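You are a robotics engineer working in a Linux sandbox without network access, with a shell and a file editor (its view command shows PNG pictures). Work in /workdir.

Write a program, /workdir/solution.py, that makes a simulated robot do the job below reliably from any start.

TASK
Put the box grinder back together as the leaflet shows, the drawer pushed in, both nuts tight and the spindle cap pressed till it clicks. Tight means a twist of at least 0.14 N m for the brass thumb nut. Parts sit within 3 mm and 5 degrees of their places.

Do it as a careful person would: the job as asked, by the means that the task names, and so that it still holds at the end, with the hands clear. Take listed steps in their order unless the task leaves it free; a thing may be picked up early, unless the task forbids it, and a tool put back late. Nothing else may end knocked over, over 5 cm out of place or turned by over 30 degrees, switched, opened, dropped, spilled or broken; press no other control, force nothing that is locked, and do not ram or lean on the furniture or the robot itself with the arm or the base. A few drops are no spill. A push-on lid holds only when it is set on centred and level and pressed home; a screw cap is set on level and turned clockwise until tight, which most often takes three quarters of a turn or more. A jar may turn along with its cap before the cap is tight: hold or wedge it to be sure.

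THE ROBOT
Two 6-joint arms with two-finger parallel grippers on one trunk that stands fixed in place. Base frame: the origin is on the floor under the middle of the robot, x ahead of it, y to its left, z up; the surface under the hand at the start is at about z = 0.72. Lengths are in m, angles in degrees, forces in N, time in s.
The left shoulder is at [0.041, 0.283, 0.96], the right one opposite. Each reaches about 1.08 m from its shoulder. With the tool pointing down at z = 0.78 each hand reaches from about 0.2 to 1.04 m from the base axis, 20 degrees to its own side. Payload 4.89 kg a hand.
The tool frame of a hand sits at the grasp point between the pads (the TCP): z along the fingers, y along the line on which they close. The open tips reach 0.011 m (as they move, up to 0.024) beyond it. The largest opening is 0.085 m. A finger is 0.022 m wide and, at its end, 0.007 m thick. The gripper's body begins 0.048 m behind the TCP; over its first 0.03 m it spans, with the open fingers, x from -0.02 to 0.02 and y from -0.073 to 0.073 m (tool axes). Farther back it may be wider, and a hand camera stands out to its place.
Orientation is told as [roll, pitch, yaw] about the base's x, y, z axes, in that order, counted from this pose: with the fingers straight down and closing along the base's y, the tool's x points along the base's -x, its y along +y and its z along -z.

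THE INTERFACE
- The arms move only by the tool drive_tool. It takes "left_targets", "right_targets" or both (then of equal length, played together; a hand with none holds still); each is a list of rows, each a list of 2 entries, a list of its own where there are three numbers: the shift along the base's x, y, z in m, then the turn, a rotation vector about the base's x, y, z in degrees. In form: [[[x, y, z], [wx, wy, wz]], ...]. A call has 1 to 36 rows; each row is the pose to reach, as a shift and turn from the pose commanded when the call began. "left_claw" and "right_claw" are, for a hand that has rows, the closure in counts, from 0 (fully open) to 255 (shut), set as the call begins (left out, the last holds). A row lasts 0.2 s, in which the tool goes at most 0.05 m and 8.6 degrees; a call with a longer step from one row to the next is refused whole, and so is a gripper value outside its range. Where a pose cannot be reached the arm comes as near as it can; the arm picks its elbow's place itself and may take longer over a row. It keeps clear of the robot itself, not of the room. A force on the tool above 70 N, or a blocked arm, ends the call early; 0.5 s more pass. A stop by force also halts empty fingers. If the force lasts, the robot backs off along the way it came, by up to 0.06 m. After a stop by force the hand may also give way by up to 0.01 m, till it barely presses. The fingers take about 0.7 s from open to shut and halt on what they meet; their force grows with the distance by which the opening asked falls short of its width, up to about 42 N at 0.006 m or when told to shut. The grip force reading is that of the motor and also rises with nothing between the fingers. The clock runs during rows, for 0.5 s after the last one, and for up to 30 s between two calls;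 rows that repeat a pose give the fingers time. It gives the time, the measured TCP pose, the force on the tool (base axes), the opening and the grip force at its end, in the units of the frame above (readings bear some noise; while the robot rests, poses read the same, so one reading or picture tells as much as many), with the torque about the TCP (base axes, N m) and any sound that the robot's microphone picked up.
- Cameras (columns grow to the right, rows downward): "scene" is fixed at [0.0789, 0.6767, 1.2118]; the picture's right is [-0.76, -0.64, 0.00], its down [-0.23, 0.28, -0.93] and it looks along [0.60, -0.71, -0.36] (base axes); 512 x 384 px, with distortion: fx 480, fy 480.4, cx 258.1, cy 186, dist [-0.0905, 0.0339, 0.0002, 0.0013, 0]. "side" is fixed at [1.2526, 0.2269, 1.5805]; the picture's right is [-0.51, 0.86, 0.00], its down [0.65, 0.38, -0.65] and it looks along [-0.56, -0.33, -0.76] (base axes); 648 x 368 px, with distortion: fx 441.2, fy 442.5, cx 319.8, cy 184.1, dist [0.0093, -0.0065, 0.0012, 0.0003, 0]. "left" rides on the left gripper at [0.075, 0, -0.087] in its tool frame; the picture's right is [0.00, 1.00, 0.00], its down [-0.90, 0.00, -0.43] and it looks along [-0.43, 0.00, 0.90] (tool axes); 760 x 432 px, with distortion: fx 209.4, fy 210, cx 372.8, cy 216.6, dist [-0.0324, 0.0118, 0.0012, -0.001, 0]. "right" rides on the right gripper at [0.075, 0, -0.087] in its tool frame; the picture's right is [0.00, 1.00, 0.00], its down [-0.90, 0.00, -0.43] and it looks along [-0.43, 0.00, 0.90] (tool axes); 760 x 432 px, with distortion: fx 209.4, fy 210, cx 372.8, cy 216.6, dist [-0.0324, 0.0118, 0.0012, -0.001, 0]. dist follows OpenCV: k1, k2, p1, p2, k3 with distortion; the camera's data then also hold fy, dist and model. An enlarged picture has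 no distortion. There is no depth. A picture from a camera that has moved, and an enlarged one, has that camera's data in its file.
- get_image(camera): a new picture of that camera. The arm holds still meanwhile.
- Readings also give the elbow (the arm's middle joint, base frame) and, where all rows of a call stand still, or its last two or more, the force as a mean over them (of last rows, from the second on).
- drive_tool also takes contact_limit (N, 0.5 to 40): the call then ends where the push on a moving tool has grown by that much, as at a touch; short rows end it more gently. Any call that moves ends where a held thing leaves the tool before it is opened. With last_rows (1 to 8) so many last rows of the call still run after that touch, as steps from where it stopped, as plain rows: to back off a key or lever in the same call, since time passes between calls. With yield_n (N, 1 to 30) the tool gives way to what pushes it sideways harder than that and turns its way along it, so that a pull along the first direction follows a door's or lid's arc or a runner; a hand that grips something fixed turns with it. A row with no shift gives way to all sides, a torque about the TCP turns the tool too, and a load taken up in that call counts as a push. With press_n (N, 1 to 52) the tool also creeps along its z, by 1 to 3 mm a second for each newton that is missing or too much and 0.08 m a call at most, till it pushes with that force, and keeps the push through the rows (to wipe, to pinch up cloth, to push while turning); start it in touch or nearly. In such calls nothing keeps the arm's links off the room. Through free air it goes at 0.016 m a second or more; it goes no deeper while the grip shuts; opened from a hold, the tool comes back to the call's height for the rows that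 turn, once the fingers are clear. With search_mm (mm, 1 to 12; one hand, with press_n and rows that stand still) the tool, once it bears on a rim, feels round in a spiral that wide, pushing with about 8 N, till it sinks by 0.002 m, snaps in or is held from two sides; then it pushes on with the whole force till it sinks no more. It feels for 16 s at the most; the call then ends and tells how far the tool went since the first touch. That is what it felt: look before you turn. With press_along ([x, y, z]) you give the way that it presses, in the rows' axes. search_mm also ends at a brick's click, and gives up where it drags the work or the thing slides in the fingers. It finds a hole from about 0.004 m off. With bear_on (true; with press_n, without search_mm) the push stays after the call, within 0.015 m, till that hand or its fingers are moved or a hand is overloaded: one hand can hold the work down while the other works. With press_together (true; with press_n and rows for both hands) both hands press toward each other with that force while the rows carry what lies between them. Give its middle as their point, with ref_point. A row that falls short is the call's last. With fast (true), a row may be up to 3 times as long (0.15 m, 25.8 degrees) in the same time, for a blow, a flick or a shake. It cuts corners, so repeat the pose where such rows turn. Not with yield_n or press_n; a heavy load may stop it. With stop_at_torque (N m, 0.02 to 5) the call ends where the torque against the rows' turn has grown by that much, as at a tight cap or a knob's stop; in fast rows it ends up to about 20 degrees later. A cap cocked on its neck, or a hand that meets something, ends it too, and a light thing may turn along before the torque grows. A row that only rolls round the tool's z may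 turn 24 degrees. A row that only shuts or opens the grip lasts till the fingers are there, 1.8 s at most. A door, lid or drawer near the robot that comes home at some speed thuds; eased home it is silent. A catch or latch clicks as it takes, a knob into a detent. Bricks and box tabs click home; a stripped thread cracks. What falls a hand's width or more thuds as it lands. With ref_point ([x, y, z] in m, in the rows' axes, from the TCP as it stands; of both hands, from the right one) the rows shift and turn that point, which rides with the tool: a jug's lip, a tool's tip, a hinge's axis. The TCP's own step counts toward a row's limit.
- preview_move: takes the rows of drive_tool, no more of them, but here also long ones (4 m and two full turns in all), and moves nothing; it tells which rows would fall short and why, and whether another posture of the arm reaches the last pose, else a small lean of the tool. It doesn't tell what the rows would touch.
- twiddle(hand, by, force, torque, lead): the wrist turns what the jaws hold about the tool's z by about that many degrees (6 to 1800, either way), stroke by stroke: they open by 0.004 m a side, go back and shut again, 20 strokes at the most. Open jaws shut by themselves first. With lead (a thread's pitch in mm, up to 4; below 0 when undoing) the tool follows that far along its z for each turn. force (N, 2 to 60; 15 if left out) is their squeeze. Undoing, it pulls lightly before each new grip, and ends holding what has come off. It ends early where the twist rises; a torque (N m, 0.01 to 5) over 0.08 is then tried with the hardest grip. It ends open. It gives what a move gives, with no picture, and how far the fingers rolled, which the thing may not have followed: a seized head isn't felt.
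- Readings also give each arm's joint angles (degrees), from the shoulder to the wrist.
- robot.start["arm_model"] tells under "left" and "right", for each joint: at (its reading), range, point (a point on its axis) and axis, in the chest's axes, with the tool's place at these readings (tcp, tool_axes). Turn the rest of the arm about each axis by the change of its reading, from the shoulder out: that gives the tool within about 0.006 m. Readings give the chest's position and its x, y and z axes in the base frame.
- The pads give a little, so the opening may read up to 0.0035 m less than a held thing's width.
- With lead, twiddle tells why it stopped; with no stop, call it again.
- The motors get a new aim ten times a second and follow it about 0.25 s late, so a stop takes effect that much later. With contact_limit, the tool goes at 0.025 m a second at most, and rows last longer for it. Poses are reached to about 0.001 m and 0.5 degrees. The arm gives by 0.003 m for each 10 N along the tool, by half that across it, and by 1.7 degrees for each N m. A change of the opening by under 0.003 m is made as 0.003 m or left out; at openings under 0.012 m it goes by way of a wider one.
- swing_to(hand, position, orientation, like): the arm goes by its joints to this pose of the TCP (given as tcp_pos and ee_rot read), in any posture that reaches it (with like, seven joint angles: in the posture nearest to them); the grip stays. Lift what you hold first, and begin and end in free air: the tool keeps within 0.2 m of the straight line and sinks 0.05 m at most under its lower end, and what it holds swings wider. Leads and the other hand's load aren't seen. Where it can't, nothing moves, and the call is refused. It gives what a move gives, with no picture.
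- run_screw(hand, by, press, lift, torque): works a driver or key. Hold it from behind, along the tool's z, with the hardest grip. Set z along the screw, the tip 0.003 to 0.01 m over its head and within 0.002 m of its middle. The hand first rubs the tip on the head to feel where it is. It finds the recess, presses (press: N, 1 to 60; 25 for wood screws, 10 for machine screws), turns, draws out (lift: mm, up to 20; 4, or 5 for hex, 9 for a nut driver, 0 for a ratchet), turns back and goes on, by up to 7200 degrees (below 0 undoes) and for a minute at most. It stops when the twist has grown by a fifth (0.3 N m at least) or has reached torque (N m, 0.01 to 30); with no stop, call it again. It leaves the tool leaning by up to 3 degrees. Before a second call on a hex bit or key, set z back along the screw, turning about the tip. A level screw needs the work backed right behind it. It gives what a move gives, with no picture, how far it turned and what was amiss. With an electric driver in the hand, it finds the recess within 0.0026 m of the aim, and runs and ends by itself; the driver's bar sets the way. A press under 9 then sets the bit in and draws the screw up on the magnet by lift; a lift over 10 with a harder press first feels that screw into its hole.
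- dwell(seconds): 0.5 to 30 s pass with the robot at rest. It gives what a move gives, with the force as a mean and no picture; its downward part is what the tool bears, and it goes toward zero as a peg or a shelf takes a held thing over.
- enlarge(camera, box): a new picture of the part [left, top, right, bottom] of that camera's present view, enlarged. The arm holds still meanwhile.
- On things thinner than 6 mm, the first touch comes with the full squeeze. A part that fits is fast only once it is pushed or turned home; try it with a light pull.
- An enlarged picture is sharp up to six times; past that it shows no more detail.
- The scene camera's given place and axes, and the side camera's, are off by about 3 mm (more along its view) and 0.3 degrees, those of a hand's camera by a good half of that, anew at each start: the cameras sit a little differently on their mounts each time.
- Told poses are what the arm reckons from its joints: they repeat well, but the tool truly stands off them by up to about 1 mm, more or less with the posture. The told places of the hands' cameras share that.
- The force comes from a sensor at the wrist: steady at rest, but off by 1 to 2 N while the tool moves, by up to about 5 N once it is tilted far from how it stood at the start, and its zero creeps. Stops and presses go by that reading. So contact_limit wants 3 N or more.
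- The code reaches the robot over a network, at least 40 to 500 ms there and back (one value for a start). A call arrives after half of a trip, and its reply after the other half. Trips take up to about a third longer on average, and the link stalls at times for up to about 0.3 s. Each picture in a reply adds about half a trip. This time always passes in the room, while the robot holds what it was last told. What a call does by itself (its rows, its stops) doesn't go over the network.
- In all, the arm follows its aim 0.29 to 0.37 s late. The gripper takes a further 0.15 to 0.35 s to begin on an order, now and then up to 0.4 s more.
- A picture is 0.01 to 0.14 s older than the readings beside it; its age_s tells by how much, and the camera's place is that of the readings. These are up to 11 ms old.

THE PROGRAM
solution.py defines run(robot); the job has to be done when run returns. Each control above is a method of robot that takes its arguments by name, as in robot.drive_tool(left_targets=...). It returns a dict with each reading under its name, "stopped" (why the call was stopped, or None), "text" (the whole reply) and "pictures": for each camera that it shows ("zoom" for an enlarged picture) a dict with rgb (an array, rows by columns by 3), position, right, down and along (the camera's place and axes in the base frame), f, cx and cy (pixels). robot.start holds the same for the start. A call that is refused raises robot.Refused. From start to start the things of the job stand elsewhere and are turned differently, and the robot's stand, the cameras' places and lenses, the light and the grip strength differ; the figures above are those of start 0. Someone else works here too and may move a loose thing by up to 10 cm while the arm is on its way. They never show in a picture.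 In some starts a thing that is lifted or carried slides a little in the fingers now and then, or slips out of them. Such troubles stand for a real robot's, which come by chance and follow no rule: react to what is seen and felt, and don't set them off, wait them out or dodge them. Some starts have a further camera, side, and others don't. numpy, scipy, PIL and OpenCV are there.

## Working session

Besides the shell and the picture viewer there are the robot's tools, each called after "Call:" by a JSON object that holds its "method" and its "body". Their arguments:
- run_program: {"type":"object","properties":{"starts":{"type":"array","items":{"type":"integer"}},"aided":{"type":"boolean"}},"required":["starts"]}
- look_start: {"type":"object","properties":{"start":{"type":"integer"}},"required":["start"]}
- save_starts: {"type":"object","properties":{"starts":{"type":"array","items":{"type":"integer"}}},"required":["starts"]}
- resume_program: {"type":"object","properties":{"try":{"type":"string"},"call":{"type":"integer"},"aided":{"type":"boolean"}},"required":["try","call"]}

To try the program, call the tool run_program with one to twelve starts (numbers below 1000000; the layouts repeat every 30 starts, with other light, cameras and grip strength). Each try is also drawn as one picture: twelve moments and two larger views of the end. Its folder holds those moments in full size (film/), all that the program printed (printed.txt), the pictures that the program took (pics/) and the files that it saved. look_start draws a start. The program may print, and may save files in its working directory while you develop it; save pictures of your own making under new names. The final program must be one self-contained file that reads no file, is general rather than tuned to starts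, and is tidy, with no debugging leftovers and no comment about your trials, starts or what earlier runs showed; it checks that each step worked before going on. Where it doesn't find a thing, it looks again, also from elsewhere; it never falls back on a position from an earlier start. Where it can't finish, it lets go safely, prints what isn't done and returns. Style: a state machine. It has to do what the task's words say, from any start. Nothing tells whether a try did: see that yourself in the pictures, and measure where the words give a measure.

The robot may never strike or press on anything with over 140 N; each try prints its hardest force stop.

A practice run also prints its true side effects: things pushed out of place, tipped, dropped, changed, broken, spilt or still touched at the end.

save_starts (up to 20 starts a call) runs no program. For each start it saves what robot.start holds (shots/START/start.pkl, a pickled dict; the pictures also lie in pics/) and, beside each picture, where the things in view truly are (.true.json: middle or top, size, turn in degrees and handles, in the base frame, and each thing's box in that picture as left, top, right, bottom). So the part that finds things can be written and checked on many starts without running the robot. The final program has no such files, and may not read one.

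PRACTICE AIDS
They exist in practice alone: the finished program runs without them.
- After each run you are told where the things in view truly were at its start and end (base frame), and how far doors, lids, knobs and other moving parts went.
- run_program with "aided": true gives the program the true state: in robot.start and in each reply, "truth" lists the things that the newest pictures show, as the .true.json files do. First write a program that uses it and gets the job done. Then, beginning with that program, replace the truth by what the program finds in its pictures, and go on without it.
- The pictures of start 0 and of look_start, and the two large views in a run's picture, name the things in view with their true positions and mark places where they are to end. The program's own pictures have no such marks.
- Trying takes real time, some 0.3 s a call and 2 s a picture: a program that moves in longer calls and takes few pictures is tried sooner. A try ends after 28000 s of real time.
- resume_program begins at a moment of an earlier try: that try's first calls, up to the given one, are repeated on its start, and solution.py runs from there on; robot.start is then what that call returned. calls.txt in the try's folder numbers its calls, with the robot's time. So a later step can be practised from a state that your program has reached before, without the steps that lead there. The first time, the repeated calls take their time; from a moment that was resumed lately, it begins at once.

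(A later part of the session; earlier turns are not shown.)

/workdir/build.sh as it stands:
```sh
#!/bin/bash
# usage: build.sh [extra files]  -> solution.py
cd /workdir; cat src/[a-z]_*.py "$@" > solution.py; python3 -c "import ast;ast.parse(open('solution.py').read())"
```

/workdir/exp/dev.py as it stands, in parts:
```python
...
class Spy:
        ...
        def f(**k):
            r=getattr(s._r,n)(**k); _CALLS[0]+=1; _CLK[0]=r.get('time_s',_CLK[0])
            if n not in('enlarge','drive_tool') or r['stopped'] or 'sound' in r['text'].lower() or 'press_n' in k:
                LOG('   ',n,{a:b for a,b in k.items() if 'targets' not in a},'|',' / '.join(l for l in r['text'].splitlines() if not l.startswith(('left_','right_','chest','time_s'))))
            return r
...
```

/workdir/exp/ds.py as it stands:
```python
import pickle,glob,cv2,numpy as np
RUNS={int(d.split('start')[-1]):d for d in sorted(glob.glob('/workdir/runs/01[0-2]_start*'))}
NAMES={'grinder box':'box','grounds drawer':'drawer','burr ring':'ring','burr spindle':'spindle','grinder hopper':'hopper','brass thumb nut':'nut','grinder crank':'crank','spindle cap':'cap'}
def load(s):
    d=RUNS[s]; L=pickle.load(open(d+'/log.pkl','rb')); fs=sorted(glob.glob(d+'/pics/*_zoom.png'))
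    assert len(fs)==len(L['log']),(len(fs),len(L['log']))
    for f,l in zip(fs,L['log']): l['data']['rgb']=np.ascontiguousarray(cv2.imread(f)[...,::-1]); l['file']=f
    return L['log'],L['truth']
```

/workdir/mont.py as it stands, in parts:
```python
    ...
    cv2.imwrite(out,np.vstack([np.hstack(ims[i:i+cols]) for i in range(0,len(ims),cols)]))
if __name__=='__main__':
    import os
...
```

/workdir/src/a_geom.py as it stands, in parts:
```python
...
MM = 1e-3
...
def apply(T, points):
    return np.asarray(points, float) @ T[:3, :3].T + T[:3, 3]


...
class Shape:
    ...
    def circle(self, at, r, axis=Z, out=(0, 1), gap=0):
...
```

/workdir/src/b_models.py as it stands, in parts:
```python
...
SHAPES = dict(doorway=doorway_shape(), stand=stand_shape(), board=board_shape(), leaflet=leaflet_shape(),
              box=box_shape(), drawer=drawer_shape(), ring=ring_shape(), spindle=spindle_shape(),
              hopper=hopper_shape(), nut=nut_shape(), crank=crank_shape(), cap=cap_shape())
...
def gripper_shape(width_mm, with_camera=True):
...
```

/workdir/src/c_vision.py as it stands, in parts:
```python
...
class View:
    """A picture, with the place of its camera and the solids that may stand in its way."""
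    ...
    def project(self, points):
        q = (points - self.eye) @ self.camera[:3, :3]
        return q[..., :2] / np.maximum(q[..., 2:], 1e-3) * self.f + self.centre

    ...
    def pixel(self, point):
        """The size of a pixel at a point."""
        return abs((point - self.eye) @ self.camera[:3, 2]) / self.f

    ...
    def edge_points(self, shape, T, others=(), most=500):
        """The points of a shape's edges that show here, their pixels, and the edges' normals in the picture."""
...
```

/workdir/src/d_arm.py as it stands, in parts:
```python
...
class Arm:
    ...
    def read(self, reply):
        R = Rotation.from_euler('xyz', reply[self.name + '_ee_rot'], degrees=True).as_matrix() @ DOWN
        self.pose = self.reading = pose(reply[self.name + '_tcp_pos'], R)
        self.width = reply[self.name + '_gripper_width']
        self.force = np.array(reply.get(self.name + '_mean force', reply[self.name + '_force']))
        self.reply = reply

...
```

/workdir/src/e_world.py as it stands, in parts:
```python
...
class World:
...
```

```bash
cd /workdir && cat src/e_world.py src/f_find.py
```

```text
# ---------------------------------------------------------------- what stands where

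BOARD_SIZE, BOARD_HEIGHT = np.array([.30, .62]), .009
WORK_MARGIN = .30       # nothing tall is expected within this distance of the board's ends
LINK_RADIUS = .048


class Thing:
    def __init__(self, name):
        self.name, self.kind = name, name.split()[-1]
        self.shape = SHAPES[self.kind]
        self.pose = None
        self.done = False       # it sits in its place

    @property
    def middle(self):
        return apply(self.pose, self.shape.middle)


class World:
    def __init__(self):
        names = ('leaflet', 'box', 'hopper', 'drawer', 'ring', 'stand', 'first nut', 'second nut', 'cap', 'crank', 'spindle')
        self.things = {name: Thing(name) for name in names}
        self.table = .72
        self.board = None                   # the pose of the work board's top
        self.clutter = np.zeros((0, 3))     # points on the cloth beside the board

    def __getitem__(self, name):
        return self.things[name]

    def off_board(self, points):
        """How far points lie outside the board's edge; negative on the board."""
        if self.board is None:
            return np.full(np.shape(points)[:-1], np.inf)
        return (np.abs(apply(inv(self.board), points)[..., :2]) - BOARD_SIZE / 2).max(-1)

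    def floor(self, points, margin=0.0):
        return self.table + BOARD_HEIGHT * (self.off_board(points) < margin)

    def settle(self, shape, T, shifts=np.zeros((1, 3))):
        """The shifts, with the heights at which the shape then rests on the table or board."""
        points = apply(T, shape.hull)
        points = points[points[:, 2] < points[:, 2].min() + 1.2 * BOARD_HEIGHT] + shifts[:, None]
        return shifts + (self.floor(points) - points[..., 2]).max(1)[:, None] * Z

    def resting(self, shape, T):
        return shifted(T, self.settle(shape, T)[0])

    def headroom(self, shape, T):
        """The gap between a shape and the table or board under it."""
        points = apply(T, shape.hull)
        return (points[:, 2] - self.floor(points, .002)).min()

    def solids(self, skip=()):
        return [(t.shape, t.pose) for t in self.things.values() if t.pose is not None and t not in skip]


class Room:
    """The free room around the things as they stand now."""

    def __init__(self, world, skip=(), extra=()):
        self.world = world
        solids = world.solids(skip) + list(extra)
        self.points = np.vstack([world.clutter] + [apply(T, shape.skin) for shape, T in solids])
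        self.walls = [(shape, inv(T)) for shape, T in solids if shape.radius > .2]

    def gap_to(self, shape, T, most=.03):
        """The gap between a shape and the things."""
        q = apply(inv(T), self.points)
        q = q[((q > shape.hull.min(0) - most) & (q < shape.hull.max(0) + most)).all(1)]
        gaps = [wall.distance(apply(back @ T, shape.hull)).min() for wall, back in self.walls]
        return min(gaps + [shape.distance(q).min(initial=most)])

    def gap(self, arm, T, width, most=.03):
        """The gap between the things and the arm at a tool pose; negative if it is out of reach."""
        posture = arm.posture(T)
        if posture is None:
            return -1.0
        world, links = self.world, posture[1]
        gaps = [self.gap_to(gripper_shape(round(width / MM)), T, most), links[:, 2].min() - LINK_RADIUS - world.table - BOARD_HEIGHT]
        if world.board is not None:
            beside = np.abs(apply(inv(world.board), links[links[:, 2] < world.table + .4])[:, 1])
            gaps.append(BOARD_SIZE[1] / 2 + WORK_MARGIN - beside.max(initial=0))
        tall = self.points[self.points[:, 2] > links[:, 2].min() - LINK_RADIUS - most]
        for a, b in itertools.pairwise(links):
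            s = np.clip((tall - a) @ (b - a) / ((b - a) @ (b - a)), 0, 1)
            gaps.append(np.linalg.norm(tall - a - s[:, None] * (b - a), axis=1).min(initial=1) - LINK_RADIUS)
        return min(gaps)

    def route(self, arm, goal, width):
        """A path to the goal that keeps clear of everything; None if there is none."""
        world, start = self.world, arm.pose

        def gap(T):
            gaps = [self.gap(arm, T, width), world.headroom(gripper_shape(round(width / MM)), T)]
            if arm.held:
                gaps += [self.gap_to(arm.held.shape, T @ arm.grip), world.headroom(arm.held.shape, T @ arm.grip)]
            return min(gaps)

        def raised(T, height, back):
            toward = unit((arm.base - T[:3, 3]) * [1, 1, 0])
            for pull in np.arange(back, .3, .02):
                above = shifted(T, toward * pull + Z * max(0, height - T[2, 3]))
                if arm.reaches(shifted(above, -.005 * toward)):
                    break
            return above

        if not arm.reaches(goal):
            return None
        ends = [(T[:3, 3], gap(T)) for T in (start, goal)]
        far = np.hypot(*(goal - start)[:2, 3]) > .1 and not arm.held
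        heights = [h for h in (0, .06, .09, .12, .15, .18, .22, .26, .32) if h > .14 or not far]
        for back, height in itertools.product((0, .06, .15), heights):
            stations = [start, raised(start, world.table + height, back), raised(goal, world.table + height, back), goal]
            legs = [arm.line(a, b) for a, b in itertools.pairwise(stations) if not np.allclose(a, b, atol=1e-5)]
            if not all(legs):
                continue
            path = [T for leg in legs for T in leg]
            probes = path + [mean_pose(pair) for pair in itertools.pairwise([start] + path)]
            if all(gap(T) > min([.018] + [g - .002 + .15 * np.linalg.norm(T[:3, 3] - p) for p, g in ends]) for T in probes):
                return [T for leg in legs for T in leg + leg[-1:]]
        return None


def travel(world, arm, goal, opening=None):
    """Take a hand to a pose through free air."""
    path = Room(world, [arm.held]).route(arm, goal, max(arm.width, opening or 0))
    if path is None:
        raise Trouble(f'the {arm.name} arm finds no free way')
    stopped = arm.follow(path or [goal], opening=opening)
    if stopped:
        raise Trouble(f'the {arm.name} arm was stopped on its way: {stopped}')


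# ---------------------------------------------------------------- finding things

CELL = .004
SEED_STUFF = dict(box=[WALNUT], hopper=[GREEN], drawer=[PINE, WALNUT], ring=[WHITE], spindle=[WHITE, STEEL],
                  stand=[PINE], nut=[BRASS], cap=[BLACK], crank=[PINE, STEEL])


class Finder:
    """Finds things in pictures, by their colours and their edges."""

    def __init__(self, world):
        self.world = world

    def evidence(self, view, uv, logs):
        """For each material, how much more these pixels look like it than like the bare table or board."""
        likeness = view.likeness(logs)
        on_board = self.world.off_board(view.on_plane(uv, self.world.table + BOARD_HEIGHT)) < -.003
        return likeness - np.where(on_board, likeness[..., GREY], likeness[..., PINE])[..., None]

    @staticmethod
    def cells(lo, hi, height):
        x, y = np.meshgrid(np.arange(lo[0], hi[0], CELL), np.arange(lo[1], hi[1], CELL), indexing='ij')
        return np.stack([x, y, 0 * x + height], -1)

    @staticmethod
    def mosaic(views, cells, measure, others=()):
        """A measure of the pictures, averaged over those that show each cell."""
        total = count = 0
        for view in views:
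            uv = view.project(cells)
            seen = view.within(uv) * sample(view.uncovered(others), uv)
            total, count = total + seen * measure(view, uv), count + seen
        return (total / np.maximum(count, 1)).astype(np.float32)

    # ------------------------------------------------------------ the surroundings

    def sheet(self, views, cells, stuff, size, open_behind):
        """The pose of the rectangle that best covers a material."""
        found = self.mosaic(views, cells, lambda view, uv: (view.likeness(sample(view.log, uv))[..., stuff] > .15) - .4)
        n = int(np.hypot(*size) / 2 / CELL) + 10
        kernel_cells = np.mgrid[-n:n + 1, -n:n + 1, :1][..., 0].transpose(1, 2, 0) * CELL
        best = []
        for yaw in range(-45, 46, 2):
            q = (kernel_cells @ turn(yaw * Z))[..., :2]
            out = (np.abs(q) - np.array(size) / 2).max(-1)
            kernel = 1. * (out < 0) * (out > -.04) - 1. * (out > 0) * (out < .03) * (q[..., 0] < (size[0] / 2 if open_behind else 1))
            match = cv2.filter2D(found, -1, (kernel / np.abs(kernel).sum()).astype(np.float32), borderType=cv2.BORDER_CONSTANT)
            best.append((match.max(), yaw, cells.reshape(-1, 3)[match.argmax()]))
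        match, yaw, place = max(best, key=first)
        return pose(place, turn(yaw * Z)) if match > .12 else None

    def surroundings(self, views):
        """Find the board, the leaflet and the cloth; tells whether the board was seen."""
        world, level = self.world, (10, 10, 3, .01, .01, 2)
        cells = self.cells((.3, -.8), (1.25, .8), world.table + BOARD_HEIGHT)
        board = self.sheet(views, cells, GREY, BOARD_SIZE, False)
        if board is None:
            return False
        world.board = fit(SHAPES['board'], board, views, level, 10, wobble=1)
        world.table = world.board[2, 3] - BOARD_HEIGHT
        cells[..., 2] = world.table
        strip = self.sheet(views, cells, WHITE, (.05, .42), True)
        if strip is not None:
            leaflet = strip @ pose(-.025 * X, turn(26.8 * Y))
            world['leaflet'].pose = fit(SHAPES['leaflet'], leaflet, views, (10, 10, .1, .01, .01, 2), 10, wobble=1)
        cloth = []
        for height in np.arange(.01, .115, .02):
            layer = cells[::3, ::3] + height * Z
            blue = self.mosaic(views, layer, lambda view, uv: view.likeness(sample(view.log, uv))[..., BLUE] > .1)
            cloth.append(layer[cv2.morphologyEx(blue, cv2.MORPH_OPEN, np.ones((3, 3))) > .7])
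        cloth = np.vstack(cloth)
        world.clutter = cloth[(world.off_board(cloth) > 0) & (world.off_board(cloth) < WORK_MARGIN)]
        return True

    # ------------------------------------------------------------ the parts

    def seeds(self, thing, views, around, spread, most):
        """Places where something of the thing's size and colours shows."""
        world, shape = self.world, thing.shape
        height = world.table + BOARD_HEIGHT / 2 + dict(spindle=.012, box=.05).get(thing.kind, shape.middle[2])
        cells = self.cells(around[:2] - spread, around[:2] + spread, height)

        def measure(view, uv):
            blur = max(.5, CELL / 3 / view.pixel(around))
            logs = cv2.GaussianBlur(view.log, (0, 0), blur)
            colour = self.evidence(view, uv, sample(logs, uv))[..., SEED_STUFF[thing.kind]].max(-1)
            edges = np.clip(np.linalg.norm(view.log - cv2.GaussianBlur(view.log, (0, 0), 1.5 * blur), axis=2) / .08 - .3, 0, 1)
            edges = sample(cv2.GaussianBlur(edges, (0, 0), blur), uv)
            edges *= np.abs(world.off_board(view.on_plane(uv, world.table + BOARD_HEIGHT)) + .001) > .008
            return np.maximum(colour, 0) + edges * (.8 if thing.kind in ('drawer', 'crank') else .2)

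        found = self.mosaic(views, cells, measure, world.solids([thing])) * (world.off_board(cells) < .22)
        size = dict(spindle=.008, crank=.018).get(thing.kind, .42 * shape.radius) / CELL
        found = cv2.GaussianBlur(found, (0, 0), size) - .7 * cv2.GaussianBlur(found, (0, 0), 2.5 * size)
        peaks = np.argwhere((found == cv2.dilate(found, np.ones((int(4 * size) | 1,) * 2))) & (found > max(.02, .3 * found.max())))
        return [cells[i, j] for i, j in sorted(peaks, key=lambda ij: -found[tuple(ij)])[:most]]

    def matcher(self, thing, views, spot, spread, pixel):
        """A function that tells which of many shifts of a pose matches the pictures best, at a coarse scale."""
        shape, others, tables = thing.shape, self.world.solids([thing]), []
        for view in views:
            half = int((spread + 1.3 * shape.radius) / pixel * 1.3)
            zoom = pixel / view.pixel(spot)
            uv = view.project(spot) + np.mgrid[-half:half + 1, -half:half + 1].T * zoom
            logs = sample(cv2.GaussianBlur(view.log, (0, 0), .4 * zoom), uv)
            inside = view.within(uv, 2 * zoom)[..., None]
            tables.append((view, uv[0, 0], zoom, (edge_maps(logs) - .3) * inside, self.evidence(view, uv, logs) * inside))

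        def best(T, shifts):
            score = 0
            for view, corner, zoom, edges, evidence in tables:
                points, _, normals = view.edge_points(shape, T, others, 220)
                face, stuff = shape.face(apply(inv(T), view.eye))
                for table, at, layer, weight in ((edges, points, edge_bins(normals), 1 / 80),
                                                 (evidence, apply(T, face), stuff, .5 / shape.bulk)):
                    uv = np.clip((view.project(at + shifts[:, None]) - corner) / zoom + .5, 0, len(table) - 1).astype(int)
                    score = score + weight * table[uv[..., 1], uv[..., 0], layer].sum(1)
            return score.max(), shifted(T, shifts[score.argmax()])
        return best

    def guesses(self, thing, views, spot, spread):
        """The resting poses near a spot that roughly match the pictures best, two for each way of lying."""
        world, shape = self.world, thing.shape
        pixel = np.clip(shape.radius / 24, .7 * MM, 2.2 * MM)
        n = int(spread / 2 / pixel) + 1
        shifts = np.mgrid[-n:n + 1, -n:n + 1, :1].reshape(3, -1).T * 2 * pixel
        shifts = shifts[np.linalg.norm(shifts, axis=1) <= 2 * n * pixel]
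        best = self.matcher(thing, views, spot, spread, pixel)
        leans = [np.eye(3)]
        if abs(world.off_board(spot)) < .6 * shape.radius + .005 and thing.kind in ('ring', 'nut', 'cap', 'drawer'):
            outward = unit([world.off_board(spot + MM * e) - world.off_board(spot) for e in (X, Y, Z)])
            leans += [turn(a * np.cross(Z, outward)) for a in ((9,) if thing.kind == 'drawer' else (12, 24))]
        kept = []
        for up, period in RESTS[thing.kind]:
            found = []
            yaws = np.linspace(0, period, 1 + int(np.radians(period) * shape.radius / 4.5 / pixel), endpoint=False)
            for lean, yaw in itertools.product(leans if abs(up[2]) == 1 else leans[:1], yaws):
                R = lean @ turn(yaw * Z) @ turn_between(unit(up), Z)
                T = world.resting(shape, pose(spot - R @ shape.middle, R))
                found.append(best(T, world.settle(shape, T, shifts)))
            found.sort(key=first, reverse=True)
            apart = [entry for entry in found if turn_size(entry[1], found[0][1]) > (20 if period else 10)]
            kept += found[:1] + apart[:1]
        return [T for score, T in kept if score > .4 * max(kept, key=first)[0]]

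    def merit(self, thing, T, views):
        """How well a pose matches the pictures by its edges and its colours: about 1 if it is right."""
        shape, others, scores = thing.shape, self.world.solids([thing]), []
        for view in views:
            edges = edge_support(shape, T, view, others)
            face, stuff = shape.face(apply(inv(T), view.eye), 32)
            seen = view.sees(apply(T, face), others)
            if len(edges) and seen.any():
                uv = view.project(apply(T, face[seen]))[None]
                colours = self.evidence(view, uv, sample(view.log, uv))[0, np.arange(seen.sum()), stuff[seen]]
                scores.append((edges - .3).sum() / (.4 * min(500, len(shape.lines) + 40)) + colours.sum() / shape.bulk / 8)
        return float(np.mean(scores)) if scores else -1.0

    def search(self, thing, views, spot, spread):
        """The merit of the best pose for a thing near a spot, and that pose."""
        shape, others = thing.shape, self.world.solids([thing])
        probes = spot + .7 * shape.radius * np.array([X, Y, -X, -Y, 0 * Z])
        shown = [(view.sees(probes, others).mean() ** 2 / view.pixel(spot) * unit(view.eye - spot)[2], view) for view in views]
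        views = [view for worth, view in sorted(shown, key=first, reverse=True)[:3] if worth > 0]
        found = [(-1.0, pose(spot - shape.middle))]
        for T in self.guesses(thing, views, spot, spread) if views else ():
            T = fit(shape, T, views, (4, 4, 3, 6, 6, 8), max(3, shape.radius / MM / 9), others, wobble=.5)
            found.append((self.merit(thing, T, views), T))
        return max(found, key=first)

    def candidates(self, thing, views, around, spread, most=4):
        """Likely poses of a thing within some distance of a place, with their merits, the best first."""
        near = (.85 if thing.kind == 'crank' else .6) * thing.shape.radius + .004
        found = [self.search(thing, views, seed, near) for seed in self.seeds(thing, views, around, spread, most)]
        return sorted(found, key=first, reverse=True)

    def slid(self, thing, view, tool):
        """The pose of a held thing that may have slid or swung between the pads."""
        best = self.matcher(thing, [view], thing.middle, .016, np.clip(thing.shape.radius / 40, .4 * MM, 1.2 * MM))
        shifts = np.mgrid[-14:15, :1, -10:17].reshape(3, -1).T * MM @ tool[:3, :3].T
        pads = apply(tool, .015 * Z)
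        return max((best(turned(thing.pose, turn(a * tool[:3, 1]), pads), shifts) for a in range(-32, 33, 4)), key=first)[1]
```

```bash
cd /workdir && cat src/g_look.py exp/dev.py exp/t_look.py; cat runs/012_start34/log.txt | head -80
```

```text
# ---------------------------------------------------------------- looking around

SURE = dict(box=.5, hopper=.5, nut=.5, drawer=.55, spindle=.9, crank=.75, ring=.7, cap=.8, stand=.7)
CONFIRMED = .55         # the merit that a thing needs in close views
SEEN = .5               # the share of its edges that has to show for a thing to be where it is thought


class Lookout:
    """Takes the cameras to where they see the things, and keeps the world up to date."""

    def __init__(self, robot, world, arms):
        self.robot, self.world, self.arms = robot, world, arms
        self.finder = Finder(world)
        self.surveys = 0

    @staticmethod
    def parking(arm):
        return pose((.5, -.4 * arm.side, 1.05), DOWN)

    def park(self, arm):
        if np.linalg.norm((arm.pose - self.parking(arm))[:3, 3]) > .01:
            travel(self.world, arm, self.parking(arm))

    def use(self, arm):
        """Get the other arm out of the way."""
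        self.park(self.arms[arm is self.arms[0]])
        return arm

    def nearest_arm(self, point):
        return min(self.arms, key=lambda arm: (not arm.held, np.linalg.norm(point - arm.base)))

    # ------------------------------------------------------------ from high above

    def sweep(self):
        """Overlapping pictures of the whole work area, each time from somewhat different places."""
        dx, dy = [(0, 0), (.04, -.08), (-.05, .08)][self.surveys % 3]
        self.surveys += 1
        columns, views = [(.34, -.14), (.10, -.40)], {arm: [] for arm in self.arms}
        for row, (x, pitch) in enumerate([(.6, 0), (.76, 0), (.91, -12)]):
            for ys in columns[::(-1) ** row]:
                paths = [next(filter(None, (arm.line(arm.pose, pose((x + dx - back, y + dy, 1.04), turn(pitch * Y) @ DOWN))
                                            for back in np.arange(0, .3, .02)))) for arm, y in zip(self.arms, ys)]
                n = max(map(len, paths)) + 1
                reply = self.robot.drive_tool(**{arm.name + '_targets': arm.rows((path + path[-1:] * n)[:n])
                                                 for arm, path in zip(self.arms, paths)})
                for arm in self.arms:
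                    arm.read(reply)
                    views[arm].append(arm.picture(apply(arm.pose @ arm.mount, [[0, -.92, 1], [0, .1, 1]])))
        for arm, taken in views.items():
            arm.tint = tint_of(taken)
            for view in taken:
                view.tint = arm.tint
        return [view for taken in views.values() for view in taken]

    def survey(self):
        """Look for everything that has no known place; tells what is still missing."""
        world = self.world
        for arm in self.arms if self.surveys else ():
            self.park(arm)
        views = self.sweep()
        if world.board is None and not self.finder.surroundings(views):
            return ['work board']
        missing = [thing for thing in world.things.values() if thing.pose is None and thing.kind in SURE]
        for thing in missing:
            for merit, T in self.finder.candidates(thing, views, world.board[:3, 3], .56)[:1]:
                thing.pose = T if merit > SURE[thing.kind] else None
        for thing in missing:
            if thing.pose is None and thing.kind != 'stand':
                self.examine(thing, self.finder.candidates(thing, views, world.board[:3, 3], .56, 8)[:4])
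        return [thing.name for thing in missing if thing.pose is None and thing.kind != 'stand']

    # ------------------------------------------------------------ from close by

    def view_from(self, arm, point, radius, toward, thing=None):
        """A picture of a place from about the given direction; None if the camera can't get there."""
        room, home = Room(self.world, [arm.held]), unit((arm.base - point) * [1, 1, 0])
        solids = self.world.solids([thing, arm.held])
        attitudes = sorted(itertools.product((0, -15, -30, -45), (0, 25, -25, 50, -50, 80, -80, 120, -120)),
                           key=lambda entry: abs(entry[1]) / 2 - entry[0])
        for scale, back in sorted(itertools.product((1, 1.25, 1.6), (0, .25, .5, .9, -.25)), key=lambda e: e[0] + abs(e[1])):
            distance = scale * (.19 + .8 * radius)
            eye = point + distance * unit(unit(toward) + back * home)
            if any(shape.hides(apply(inv(T), [point]), apply(inv(T), eye))[0] for shape, T in solids):
                continue
            for pitch, yaw in attitudes:
                R = turn((.6 * arm.bearing(point) + yaw) * Z) @ turn(pitch * Y) @ DOWN
                ray = R.T @ (point - eye)
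                T = pose(eye - R @ arm.mount[:3, 3], R)
                if radius / distance - .56 < ray[0] / ray[2] < .3 and abs(ray[1]) < .75 * ray[2] and room.gap(arm, T, arm.width) > .022:
                    if room.route(arm, T, arm.width) is not None:
                        travel(self.world, arm, T)
                        return arm.picture_of(point, radius)
        return None

    def close_views(self, arm, point, radius, thing):
        """Two pictures of a place, from either side."""
        side = np.cross(Z, unit((point - arm.base) * [1, 1, 0]))
        side *= np.copysign(.38, side @ (arm.pose[:3, 3] - point))
        return [view for k in (1, -1) if (view := self.view_from(arm, point, radius, Z + k * side, thing))]

    def close_look(self, thing, T, spread):
        """Look closely for a thing near a pose, and take its pose over if it is there."""
        point, shape = apply(T, thing.shape.middle), thing.shape
        views = self.close_views(self.use(self.nearest_arm(point)), point, shape.radius + spread / 2 + .008, thing)
        merit, T = self.finder.search(thing, views, point, spread)
        if merit < CONFIRMED:
            return False
        if angle(T[:3, 2], Z) < 4 and abs(self.world.off_board(point)) > .3 * shape.radius:
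            T = turned(T, turn_between(T[:3, 2], Z), point)
            T = fit(shape, T, views, (1, 1, 1, .2, .2, 2), 1.5, self.world.solids([thing]))
        thing.pose = T
        return True

    def examine(self, thing, candidates):
        return any(self.close_look(thing, T, .5 * thing.shape.radius + .006) for _, T in candidates)

    def locate(self, thing):
        """Measure a thing closely where it was last known; failing that, look around there, then everywhere."""
        if thing.pose is not None:
            if self.close_look(thing, thing.pose, .2 * thing.shape.radius + .006):
                return
            place = thing.middle * [1, 1, 0] + (self.world.table + .02) * Z
            views = self.close_views(self.use(self.nearest_arm(place)), place, .13, thing)
            thing.pose = None
            if self.examine(thing, [c for c in self.finder.candidates(thing, views, place, .2) if c[0] > .3][:2]):
                return
        for _ in range(3):
            if thing.name not in self.survey() and self.close_look(thing, thing.pose, .2 * thing.shape.radius + .006):
                return
            thing.pose = None
        raise Lost(f'the {thing.name} was not found')

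    def find_doorway(self):
        """Turn the box's pose so that its opening is on the right side."""
        box, shown = self.world['box'], []
        poses = [box.pose, box.pose @ pose(R=turn(180 * Z))]
        for T in poses:
            face = apply(T, np.array([0, -62, 25]) * MM)
            view = self.view_from(self.use(self.nearest_arm(box.middle)), face, .06, Z - .85 * T[:3, 1], box)
            solids = self.world.solids([box]) + [(box.shape, T)]
            support = edge_support(SHAPES['doorway'], T, view, solids) if view else []
            shown.append(np.mean(support) if len(support) > 20 else .45)
        box.pose = poses[shown[1] > shown[0]]

    # ------------------------------------------------------------ from where the hand stands

    def refit(self, thing, views, doubt):
        """Correct a thing's pose by these pictures; tells whether it shows there."""
        others = self.world.solids([thing])
        T = fit(thing.shape, thing.pose, views, doubt, 2 * max(doubt[:3]) + 1, others, wobble=.02)
        if agreement(thing.shape, T, views, others) < SEEN:
            return False
        thing.pose = T
        return True

    def recheck(self, arm, thing, doubt=(1, 1, .5, .5, .5, 1.5)):
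        return self.refit(thing, [arm.picture_of(thing.middle, thing.shape.radius + .006)], doubt)

    def check_grip(self, arm):
        """Measure how the held thing sits between the pads."""
        thing = arm.held
        view, others = arm.picture_of(thing.middle, thing.shape.radius + .008), self.world.solids([thing])
        found = []
        for T, doubt, bonus in ((thing.pose, (.6, .3, .3, .5, 1, 1), .04),
                                (self.finder.slid(thing, view, arm.pose), (3, .5, 3, 2, 6, 3), 0)):
            T = fit(thing.shape, T, [view], doubt, 2.5, others, arm.pose[:3, :3], .02)
            found.append((agreement(thing.shape, T, [view], others) + bonus, T))
        share, T = max(found, key=first)
        if share < SEEN:
            raise Trouble(f'the {thing.name} does not sit in the fingers as it should')
        thing.pose, arm.grip = T, inv(arm.pose) @ T


# ---- development tracing (never part of the final program)
import pickle,time as _t,traceback
np.set_printoptions(precision=2,suppress=True,linewidth=200)
_LOG=open('log.txt','w'); _VIEWS=[]; _FITS=[]; _CLK=[0.]; _CALLS=[0]; _T0=_t.time()
def LOG(*a): print(f'[{_CLK[0]:.0f}s c{_CALLS[0]} v{len(_VIEWS)}]',*a,file=_LOG,flush=True)
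def PS(T): return 'None' if T is None else f'({T[0,3]*1e3:.1f} {T[1,3]*1e3:.1f} {T[2,3]*1e3:.1f} y{heading(T[:3,0]):.1f} t{angle(T[:3,2],Z):.1f})'
def DS(A,B): return f'd{(B-A)[:3,3]*1e3} r{turn_of(B[:3,:3]@A[:3,:3].T)}'
def after(cls,name,pre=None):
    def deco(f):
        old=getattr(cls,name)
        def new(self,*a,**k):
            p=pre(self,*a,**k) if pre else None
            r=old(self,*a,**k); f(self,r,p,*a,**k); return r
        new.__name__=name; setattr(cls,name,new)
    return deco
class Spy:
    def __init__(s,r): s._r=r; s.start=r.start; s.Refused=r.Refused
    def __getattr__(s,n):
        def f(**k):
            r=getattr(s._r,n)(**k); _CALLS[0]+=1; _CLK[0]=r.get('time_s',_CLK[0])
            if n not in('enlarge','drive_tool') or r['stopped'] or 'sound' in r['text'].lower() or 'press_n' in k:
                LOG('   ',n,{a:b for a,b in k.items() if 'targets' not in a},'|',' / '.join(l for l in r['text'].splitlines() if not l.startswith(('left_','right_','chest','time_s'))))
            return r
        return f
@after(Arm,'picture')
def _(arm,v,p,*a,**k): v.id=len(_VIEWS); _VIEWS.append((v,arm.name,arm.pose.copy(),arm.width))
_KIND={id(s):k for k,s in SHAPES.items()}
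def MARK(tag,thing,T,views,world): _FITS.append((tag,thing.kind,T.copy(),[v.id for v in views],[(_KIND[id(s)],P.copy()) for s,P in world.solids([thing])]))
@after(Finder,'search')
def _(F,r,p,thing,views,spot,spread):
    if len(views)<4: LOG('  search',thing.name,f'{r[0]:.2f}',PS(r[1])); MARK(f'search {r[0]:.2f}',thing,r[1],views,F.world)
@after(Finder,'candidates')
def _(F,r,p,thing,*a,**k): LOG('  cand',thing.name,[round(m,2) for m,T in r],PS(r[0][1]) if r else '')
@after(Finder,'surroundings')
def _(F,r,p,views): LOG('  board',PS(F.world.board),'leaflet',PS(F.world['leaflet'].pose),len(F.world.clutter))
_agree=agreement; _AG=[]
def agreement(*a,**k): r=_agree(*a,**k); _AG.append(round(r,2)); return r
@after(Lookout,'refit',lambda L,thing,*a,**k:thing.pose.copy())
def _(L,r,p,thing,views,*a,**k): LOG('  refit',thing.name,r,_AG[-1],DS(p,thing.pose)); MARK(f'refit {_AG[-1]}',thing,thing.pose,views,L.world)
@after(Lookout,'check_grip',lambda L,arm,**k:arm.grip.copy())
def _(L,r,p,arm,**k): LOG('  grip',arm.held.name,_AG[-2:],DS(p,arm.grip),f'w{arm.width*1e3:.1f}'); MARK(f'grip {_AG[-2:]}',arm.held,arm.held.pose,[_VIEWS[-1][0]],L.world)
_es=edge_support
def edge_support(shape,*a,**k):
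    r=_es(shape,*a,**k)
    if shape is SHAPES['doorway']: LOG('  doorway',len(r),r.mean().round(2) if len(r) else '')
    return r
def DUMP(world):
    pickle.dump(dict(views=[dict(f=v.f,cx=v.centre[0],cy=v.centre[1],camera=v.camera,tint=v.tint,hand=h,tool=T,width=w) for v,h,T,w in _VIEWS],fits=_FITS,
        board=world.board,table=world.table,clutter=world.clutter,poses={n:t.pose for n,t in world.things.items()}),open('log.pkl','wb'))
def run(robot):
    robot=Spy(robot); W=World(); arms=[Arm(robot,'left'),Arm(robot,'right')]; L=Lookout(robot,W,arms)
    try:
        for a in arms: a.calibrate()
        LOG('missing',L.survey())
        L.locate(W['box']); L.find_doorway(); LOG('box',PS(W['box'].pose))
        for t in sorted([t for t in W.things.values() if t.kind in RESTS and t.kind not in('box','stand') and t.pose is not None],key=lambda t:t.middle[1]): L.locate(t)
        # roll test
        nut=W['box']; arm=L.use(L.nearest_arm(nut.middle))
        for yaw in(-150,-75,0,75,150):
            T=pose(nut.middle+.085*Z,turn((yaw+arm.bearing(nut.middle))*Z)@DOWN)
            try: travel(W,arm,T)
            except Trouble as e: LOG(e); continue
            LOG('reach',DS(T,arm.pose)); L.recheck(arm,nut,(2,2,2,.1,.1,2)); LOG('roll',arm.name,round(heading(arm.pose[:3,0])),PS(nut.pose),'reach',DS(T,arm.pose))
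    finally: DUMP(W)
[18s c20 v14]   board (813.4 -70.1 729.3 y-0.1 t0.0) leaflet (996.7 -469.2 720.3 y3.2 t26.8) 655
[18s c20 v14]   cand box [0.79] (762.4 -6.5 728.7 y-2.4 t0.5)
[18s c20 v14]   cand hopper [0.97, -0.06] (873.6 174.8 728.7 y0.0 t0.2)
[18s c20 v14]   cand drawer [0.87, 0.04, 0.04, -1.0] (666.5 -163.0 728.5 y-114.5 t0.4)
[18s c20 v14]   cand ring [1.07, 0.38, 0.08] (673.3 226.6 728.6 y108.2 t4.4)
[18s c20 v14]   cand stand [1.15] (888.9 -195.8 728.7 y0.0 t0.7)
[18s c20 v14]   cand first nut [1.0, 0.96] (740.2 -392.5 729.1 y94.9 t88.5)
[18s c20 v14]   cand second nut [0.96] (922.4 -388.2 721.2 y-0.4 t12.8)
[18s c20 v14]   cand cap [1.02, 0.55, -1.0, -1.0] (895.8 -294.2 728.8 y-0.0 t0.2)
[18s c20 v14]   cand crank [0.48, 0.23, 0.23, 0.05] (957.6 18.8 734.2 y89.9 t70.3)
[18s c20 v14]   cand spindle [0.77, 0.33, 0.12, -1.0] (935.2 27.3 728.5 y-7.6 t0.1)
[18s c20 v14]   cand crank [0.9, 0.48, 0.31, 0.31, 0.23, 0.23, 0.05, -0.03] (857.4 -373.1 737.6 y-158.8 t89.2)
[58s c25 v16]   search crank 1.03 (858.2 -372.4 738.7 y-158.7 t90.1)
[58s c25 v16]   cand spindle [0.77, 0.33, 0.31, 0.27, 0.24, -0.01, -0.05, -1.0] (935.2 27.3 728.5 y-7.6 t0.1)
[78s c30 v18]   search spindle 0.98 (936.0 28.3 727.7 y4.0 t0.1)
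[78s c30 v18] missing []
[89s c35 v20]   search box 0.85 (763.7 -6.9 729.3 y177.4 t0.3)
[92s c37 v21]   doorway 34 0.12
[95s c39 v22]   doorway 77 0.66
```

```bash
cd /workdir; cat tab.txt | head -70; ls runs/012_start34 runs/012_start34/pics | head -50; cat exp/vl.py
```

```text
== 0 [0.5929, 0.2095, 1.0252] [0.6623, -0.2488, 1.0388] [0.0002, 0.0, 0.9601] ['scene', 'right', 'left', 'side'] [0.0789 0.6767 1.2118]
   brass thumb nut [0.672, -0.263, 0.736] [0.022, 0.022, 0.014] -78.0 0 [0.729, 0.743] 
   brass thumb nut [0.677, -0.199, 0.736] [0.022, 0.022, 0.014] 132.0 0 [0.729, 0.743] 
   burr ring [0.555, 0.205, 0.735] [0.052, 0.04, 0.02] -66.0 16 [0.717, 0.753] 
   burr spindle [0.878, -0.105, 0.764] [0.024, 0.024, 0.087] 61.0 0 [0.72, 0.807] 
   grey work board [0.715, 0.03, 0.73] [0.62, 0.3, 0.02] -90.0 0 [0.72, 0.74] 
   grinder box [0.677, -0.042, 0.775] [0.124, 0.124, 0.093] -23.0 0 [0.729, 0.822] 
   grinder crank [0.873, -0.304, 0.732] [0.092, 0.022, 0.031] 73.0 79 [0.718, 0.747] 
   grinder hopper [0.775, 0.275, 0.751] [0.158, 0.076, 0.044] 0.0 0 [0.729, 0.773] 
   grounds drawer [0.554, -0.185, 0.749] [0.084, 0.113, 0.045] -88.0 10 [0.717, 0.782] 
   leaflet [0.995, -0.35, 0.853] [0.42, 0.193, 0.265] -90.0 0 [0.72, 0.985] 
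   spindle cap [0.784, -0.273, 0.737] [0.018, 0.018, 0.016] 165.0 0 [0.729, 0.744] 
== 1 [0.5369, 0.161, 1.066] [0.546, -0.2522, 1.0221] [-0.0, 0.0, 0.96] ['scene', 'right', 'left', 'side'] [ 0.042  -0.7981  1.1276]
   brass thumb nut [0.727, -0.292, 0.736] [0.022, 0.022, 0.014] 176.0 0 [0.729, 0.743] 
   brass thumb nut [0.757, -0.232, 0.736] [0.022, 0.022, 0.014] 124.0 0 [0.729, 0.743] 
   burr ring [0.698, 0.229, 0.739] [0.052, 0.04, 0.02] 70.0 0 [0.729, 0.749] 
   burr spindle [0.908, -0.205, 0.772] [0.024, 0.024, 0.087] 37.0 0 [0.729, 0.816] 
   grinder box [0.732, -0.114, 0.775] [0.124, 0.124, 0.093] 172.0 0 [0.729, 0.822] 
   grinder crank [0.796, -0.339, 0.744] [0.092, 0.022, 0.031] 147.0 0 [0.729, 0.76] 
   grinder hopper [0.883, 0.209, 0.751] [0.158, 0.076, 0.044] -1.0 0 [0.729, 0.773] 
   grounds drawer [0.662, 0.035, 0.75] [0.084, 0.113, 0.045] -11.0 9 [0.719, 0.78] 
   spindle cap [0.877, -0.337, 0.737] [0.018, 0.018, 0.016] 86.0 0 [0.729, 0.744] 
== 2 [0.6325, 0.2268, 1.0835] [0.5899, -0.3053, 1.1068] [0.0001, -0.0002, 0.9601] ['scene', 'right', 'left', 'side'] [0.0556 0.5259 1.173 ]
   blue shorts [0.876, 0.383, 0.752] None None None None {'corners': [[1.004, 0.347, 0.74], [0.937, 0.506, 0.73], [0.749, 0.413, 0.728], [0.814, 0.281, 0.747]], 'top_z': 0.831, 'own_corners': [[0.863, 0.337, 0.721], [0.989, 0.349, 0.721], [0.994, 0.457, 0.726], [0.863, 0.483, 0.723]], 'lies_open': 0.18, 'neck': [0.953, 0.408, 0.721]}
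   brass thumb nut [0.66, -0.357, 0.736] [0.022, 0.022, 0.014] 65.0 0 [0.729, 0.743] 
   brass thumb nut [0.733, -0.387, 0.73] [0.022, 0.022, 0.014] 156.0 47 [0.714, 0.746] 
   burr ring [0.631, 0.083, 0.739] [0.052, 0.04, 0.02] -99.0 0 [0.729, 0.749] 
   burr spindle [0.942, -0.16, 0.764] [0.024, 0.024, 0.087] 156.0 0 [0.72, 0.807] 
   grinder box [0.773, 0.013, 0.775] [0.124, 0.124, 0.093] 173.0 0 [0.729, 0.822] 
   grinder crank [0.871, -0.351, 0.744] [0.092, 0.022, 0.031] -106.0 0 [0.729, 0.76] 
   grinder hopper [0.825, 0.175, 0.751] [0.158, 0.076, 0.044] 0.0 0 [0.729, 0.773] 
   grounds drawer [0.725, -0.219, 0.751] [0.084, 0.113, 0.045] 168.0 0 [0.729, 0.774] 
   spindle cap [0.802, -0.36, 0.737] [0.018, 0.018, 0.016] 143.0 0 [0.729, 0.744] 
== 3 [0.5431, 0.1425, 1.0421] [0.5132, -0.2244, 1.0877] [-0.0001, 0.0001, 0.9599] ['scene', 'right', 'left', 'side'] [0.0763 0.6669 1.0779]
   brass thumb nut [0.72, -0.337, 0.727] [0.022, 0.022, 0.014] 77.0 0 [0.72, 0.734] 
   brass thumb nut [0.807, -0.323, 0.727] [0.022, 0.022, 0.014] -179.0 0 [0.72, 0.734] 
   burr ring [0.611, 0.133, 0.737] [0.052, 0.04, 0.02] 45.0 20 [0.717, 0.757] 
   burr spindle [0.944, 0.024, 0.764] [0.024, 0.024, 0.087] 5.0 0 [0.72, 0.807] 
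   grey work board [0.765, 0.03, 0.73] [0.62, 0.3, 0.02] -90.0 0 [0.72, 0.74] 
   grinder box [0.689, -0.013, 0.775] [0.124, 0.124, 0.093] 77.0 0 [0.729, 0.822] 
   grinder crank [0.906, -0.185, 0.744] [0.092, 0.022, 0.031] -112.0 0 [0.729, 0.76] 
   grinder hopper [0.825, 0.275, 0.751] [0.158, 0.076, 0.044] 0.0 0 [0.729, 0.773] 
   grounds drawer [0.606, -0.146, 0.749] [0.084, 0.113, 0.045] -91.0 11 [0.716, 0.783] 
   spindle cap [0.864, -0.271, 0.737] [0.018, 0.018, 0.016] 142.0 0 [0.729, 0.744] 
== 4 [0.5399, 0.15, 1.0639] [0.5852, -0.3056, 1.0937] [-0.0001, -0.0001, 0.96] ['scene', 'right', 'left', 'side'] [0.1807 0.6472 1.1033]
   brass thumb nut [0.743, -0.398, 0.731] [0.022, 0.022, 0.014] 7.0 90 [0.717, 0.744] 
   brass thumb nut [0.924, -0.389, 0.728] [0.022, 0.022, 0.014] 2.0 14 [0.719, 0.738] 
   burr ring [0.674, 0.227, 0.739] [0.052, 0.04, 0.02] 108.0 5 [0.726, 0.751] 
   burr spindle [0.936, 0.028, 0.772] [0.024, 0.024, 0.087] 43.0 0 [0.729, 0.816] 
   grinder box [0.764, -0.006, 0.775] [0.124, 0.124, 0.093] -2.0 0 [0.729, 0.822] 
   grinder crank [0.83, -0.4, 0.735] [0.092, 0.022, 0.031] -159.0 90 [0.719, 0.751] 
   grinder hopper [0.875, 0.175, 0.751] [0.158, 0.076, 0.044] 0.0 0 [0.729, 0.773] 
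   grounds drawer [0.666, -0.162, 0.751] [0.084, 0.113, 0.045] -114.0 0 [0.729, 0.774] 
   spindle cap [0.897, -0.293, 0.737] [0.018, 0.018, 0.016] -118.0 0 [0.729, 0.744] 
== 5 [0.5137, 0.2243, 1.0955] [0.5288, -0.1862, 1.0246] [-0.0002, 0.0002, 0.9602] ['scene', 'right', 'left', 'side'] [0.1439 0.636  1.135 ]
   brass thumb nut [0.732, -0.205, 0.736] [0.022, 0.022, 0.014] -19.0 0 [0.729, 0.743] 
   brass thumb nut [0.933, -0.178, 0.736] [0.022, 0.022, 0.014] 36.0 0 [0.729, 0.743] 
   burr ring [0.718, 0.273, 0.739] [0.052, 0.04, 0.02] 77.0 0 [0.729, 0.749] 
   burr spindle [1.028, 0.078, 0.728] [0.024, 0.024, 0.087] 92.0 97 [0.708, 0.747] 
   grinder box [0.822, 0.108, 0.775] [0.124, 0.124, 0.093] 145.0 0 [0.729, 0.822] 
   grinder crank [0.832, -0.245, 0.742] [0.092, 0.022, 0.031] 89.0 8 [0.72, 0.763] 
   grinder hopper [0.861, 0.328, 0.751] [0.158, 0.076, 0.044] 2.0 0 [0.729, 0.773] 
   grounds drawer [0.75, -0.065, 0.751] [0.084, 0.113, 0.045] -88.0 0 [0.729, 0.774] 
   spindle cap [0.892, -0.211, 0.737] [0.018, 0.018, 0.016] 120.0 0 [0.729, 0.744] 
== 6 [0.5512, 0.1, 1.0491] [0.5982, -0.3225, 1.0506] [-0.0001, 0.0001, 0.96] ['scene', 'right', 'left', 'side'] [ 0.1636 -0.9205  1.2523]
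   brass thumb nut [0.72, -0.315, 0.736] [0.022, 0.022, 0.014] -90.0 0 [0.729, 0.743] 
   brass thumb nut [0.755, -0.297, 0.736] [0.022, 0.022, 0.014] -95.0 0 [0.729, 0.743] 
   burr ring [0.613, 0.069, 0.737] [0.052, 0.04, 0.02] -63.0 25 [0.716, 0.759] 
   burr spindle [0.984, -0.171, 0.728] [0.024, 0.024, 0.087] 102.0 97 [0.706, 0.75] 
   grey work board [0.765, -0.07, 0.73] [0.62, 0.3, 0.02] -90.0 0 [0.72, 0.74] 
runs/012_start34:
calls.txt
film
film.png
log.pkl
log.txt
pics
printed.txt
solution.py

runs/012_start34/pics:
000_left.json
000_left.png
000_right.json
000_right.png
000_scene.json
000_scene.png
000_side.json
000_side.png
001_zoom.json
001_zoom.png
002_zoom.json
002_zoom.png
004_zoom.json
004_zoom.png
005_zoom.json
005_zoom.png
008_zoom.json
008_zoom.png
009_zoom.json
009_zoom.png
011_zoom.json
011_zoom.png
012_zoom.json
012_zoom.png
015_zoom.json
015_zoom.png
016_zoom.json
016_zoom.png
018_zoom.json
018_zoom.png
019_zoom.json
019_zoom.png
022_zoom.json
022_zoom.png
023_zoom.json
023_zoom.png
027_zoom.json
027_zoom.png
029_zoom.json
import sys,glob,time; sys.path[:0]=['/workdir/exp','/workdir']
exec(''.join(open(f).read() for f in sorted(glob.glob('/workdir/src/[a-z]_*.py'))))
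from ds import *; from mont import mont
np.set_printoptions(precision=2,suppress=True,linewidth=170)
def mk(l,mount=None,tint=None):
    v=View(l['data'],l['tool']@(l['told'] if mount is None else mount),[(gripper_shape(round(l['width']/MM),False),l['tool'])],tint); v.l=l; return v
def draw(v,items,scale=1,col=(255,255,0)):
    im=cv2.resize(v.rgb[...,::-1],None,fx=scale,fy=scale)
    for sh,P in items:
        for u in v.edge_points(sh,P,most=2000)[1]: cv2.circle(im,tuple(np.round(((u+.5)*scale-.5)*8).astype(int)),7,col,-1,cv2.LINE_AA,3)
    return im
def crop(v,items,size=300):
    sh,P=items[0]; c=apply(P,sh.middle); u=v.project(c); r=sh.radius*1.25/v.pixel(c); k=size/2/r
    M=np.array([[k,0,size/2-k*u[0]],[0,k,size/2-k*u[1]]]); im=cv2.warpAffine(v.rgb[...,::-1],M,(size,size))
    for sh,P in items:
        for u in v.edge_points(sh,P,most=2000)[1]: cv2.circle(im,tuple(np.round((M@[*u,1])*8).astype(int)),5,(255,255,0),-1,cv2.LINE_AA,3)
    return im
def tpose(t):
    k=NAMES[t['name']]; c=np.array(t['centre']); R=turn(t['yaw']*Z); p=np.array([c[0],c[1],t['foot_top_z'][0]])
    if k=='crank': p-=R[:,0]*.0375
    return pose(p,R)

MOUNTS=pickle.load(open('/workdir/v/mounts.pkl','rb'))
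def views_of(s):
    log,tr=load(s); vs=[mk(l,MOUNTS[s,l['hand']]) for l in log if l['tag']!='fingers']
    tint={h:tint_of([v for v in vs if v.l['hand']==h and v.l['tag']=='survey']) for h in('left','right')}
    for v in vs: v.tint=tint[v.l['hand']]
    return vs,tr
def world_of(s):
    w=pickle.load(open(f'v/w{s}.pkl','rb')); W=World(); W.board,W.table,W.clutter=w['board'],w['table'],w['clutter']
    for n,T in w['poses'].items(): W[n].pose=T
    return W
```

View /workdir/start0/pics/000_side.png

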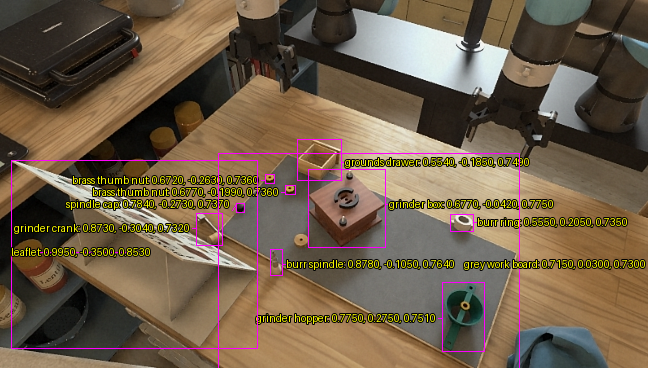

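```bash
cd /workdir && sed -i 's/box.pose = poses\[shown\[1\] > shown\[0\]\]/box.pose = poses[int(np.argmax(shown))]/' src/g_look.py && ./build.sh exp/dev.py exp/t_look.py && cat > exp/ov.py <<'EOF'
# offline viewer: python3 exp/ov.py RUN [tag-substring] [kind] -> v/ov.png
import sys,glob,pickle
exec(''.join(open(f).read() for f in sorted(glob.glob('/workdir/src/[a-z]_*.py'))))
from PIL import Image
np.set_printoptions(precision=2,suppress=True,linewidth=170)
def load(run):
    d=glob.glob(f'/workdir/runs/{run}*')[0]; L=pickle.load(open(d+'/log.pkl','rb')); fs=sorted(glob.glob(d+'/pics/*_zoom.png'),key=lambda f:int(f.split('/')[-1].split('_')[0]))
    fs=fs[len(fs)-len(L['views']):]
    class Lazy(dict):
        def __missing__(s,i):
            l=L['views'][i]
            v=View(dict(rgb=np.array(Image.open(fs[i]).convert('RGB')),f=l['f'],cx=l['cx'],cy=l['cy']),l['camera'],[(gripper_shape(round(l['width']/MM),False),l['tool'])],l['tint']); v.l=l; v.file=fs[i]; s[i]=v; return v
    return L,Lazy()
def world_of(L):
    W=World(); W.board,W.table,W.clutter=L['board'],L['table'],L['clutter']
    for n,T in L['poses'].items(): W[n].pose=T
    return W
def crop(v,items,size=300,others=(),pad=1.25,dots=True):
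    sh,P=items[0]; c=apply(P,sh.middle); u=v.project(c); r=sh.radius*pad/v.pixel(c); k=size/2/r
    M=np.array([[k,0,size/2-k*u[0]],[0,k,size/2-k*u[1]]]); im=cv2.warpAffine(v.rgb[...,::-1],M,(size,size))
    for sh,P in items if dots else ():
        for u in v.edge_points(sh,P,others,most=2000)[1]: cv2.circle(im,tuple(np.round((M@[*u,1])*8).astype(int)),5,(255,255,0),-1,cv2.LINE_AA,3)
    return im
def sheet(ims,out='/workdir/v/ov.png',cols=5):
    while len(ims)%cols: ims.append(0*ims[0])
    cv2.imwrite(out,np.vstack([np.hstack(ims[i:i+cols]) for i in range(0,len(ims),cols)]))
if __name__=='__main__':
    L,V=load(sys.argv[1]); tag=sys.argv[2] if len(sys.argv)>2 else ''; kinds=sys.argv[3].split(',') if len(sys.argv)>3 and sys.argv[3] else None
    size=int(sys.argv[4]) if len(sys.argv)>4 else 260; ims=[]
    for t,kind,T,ids,others in L['fits']:
        if tag in t and (not kinds or kind in kinds):
            for i in ids:
                im=crop(V[i],[(SHAPES[kind],T)],size,[(SHAPES[k],P) for k,P in others]); cv2.putText(im,f'{i} {t}',(3,12),0,.42,(0,0,255),1); ims.append(im)
    print(len(ims)); sheet(ims[-30:],cols=min(len(ims),max(1,1500//size)))
EOF
```

```text
(no output)
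```

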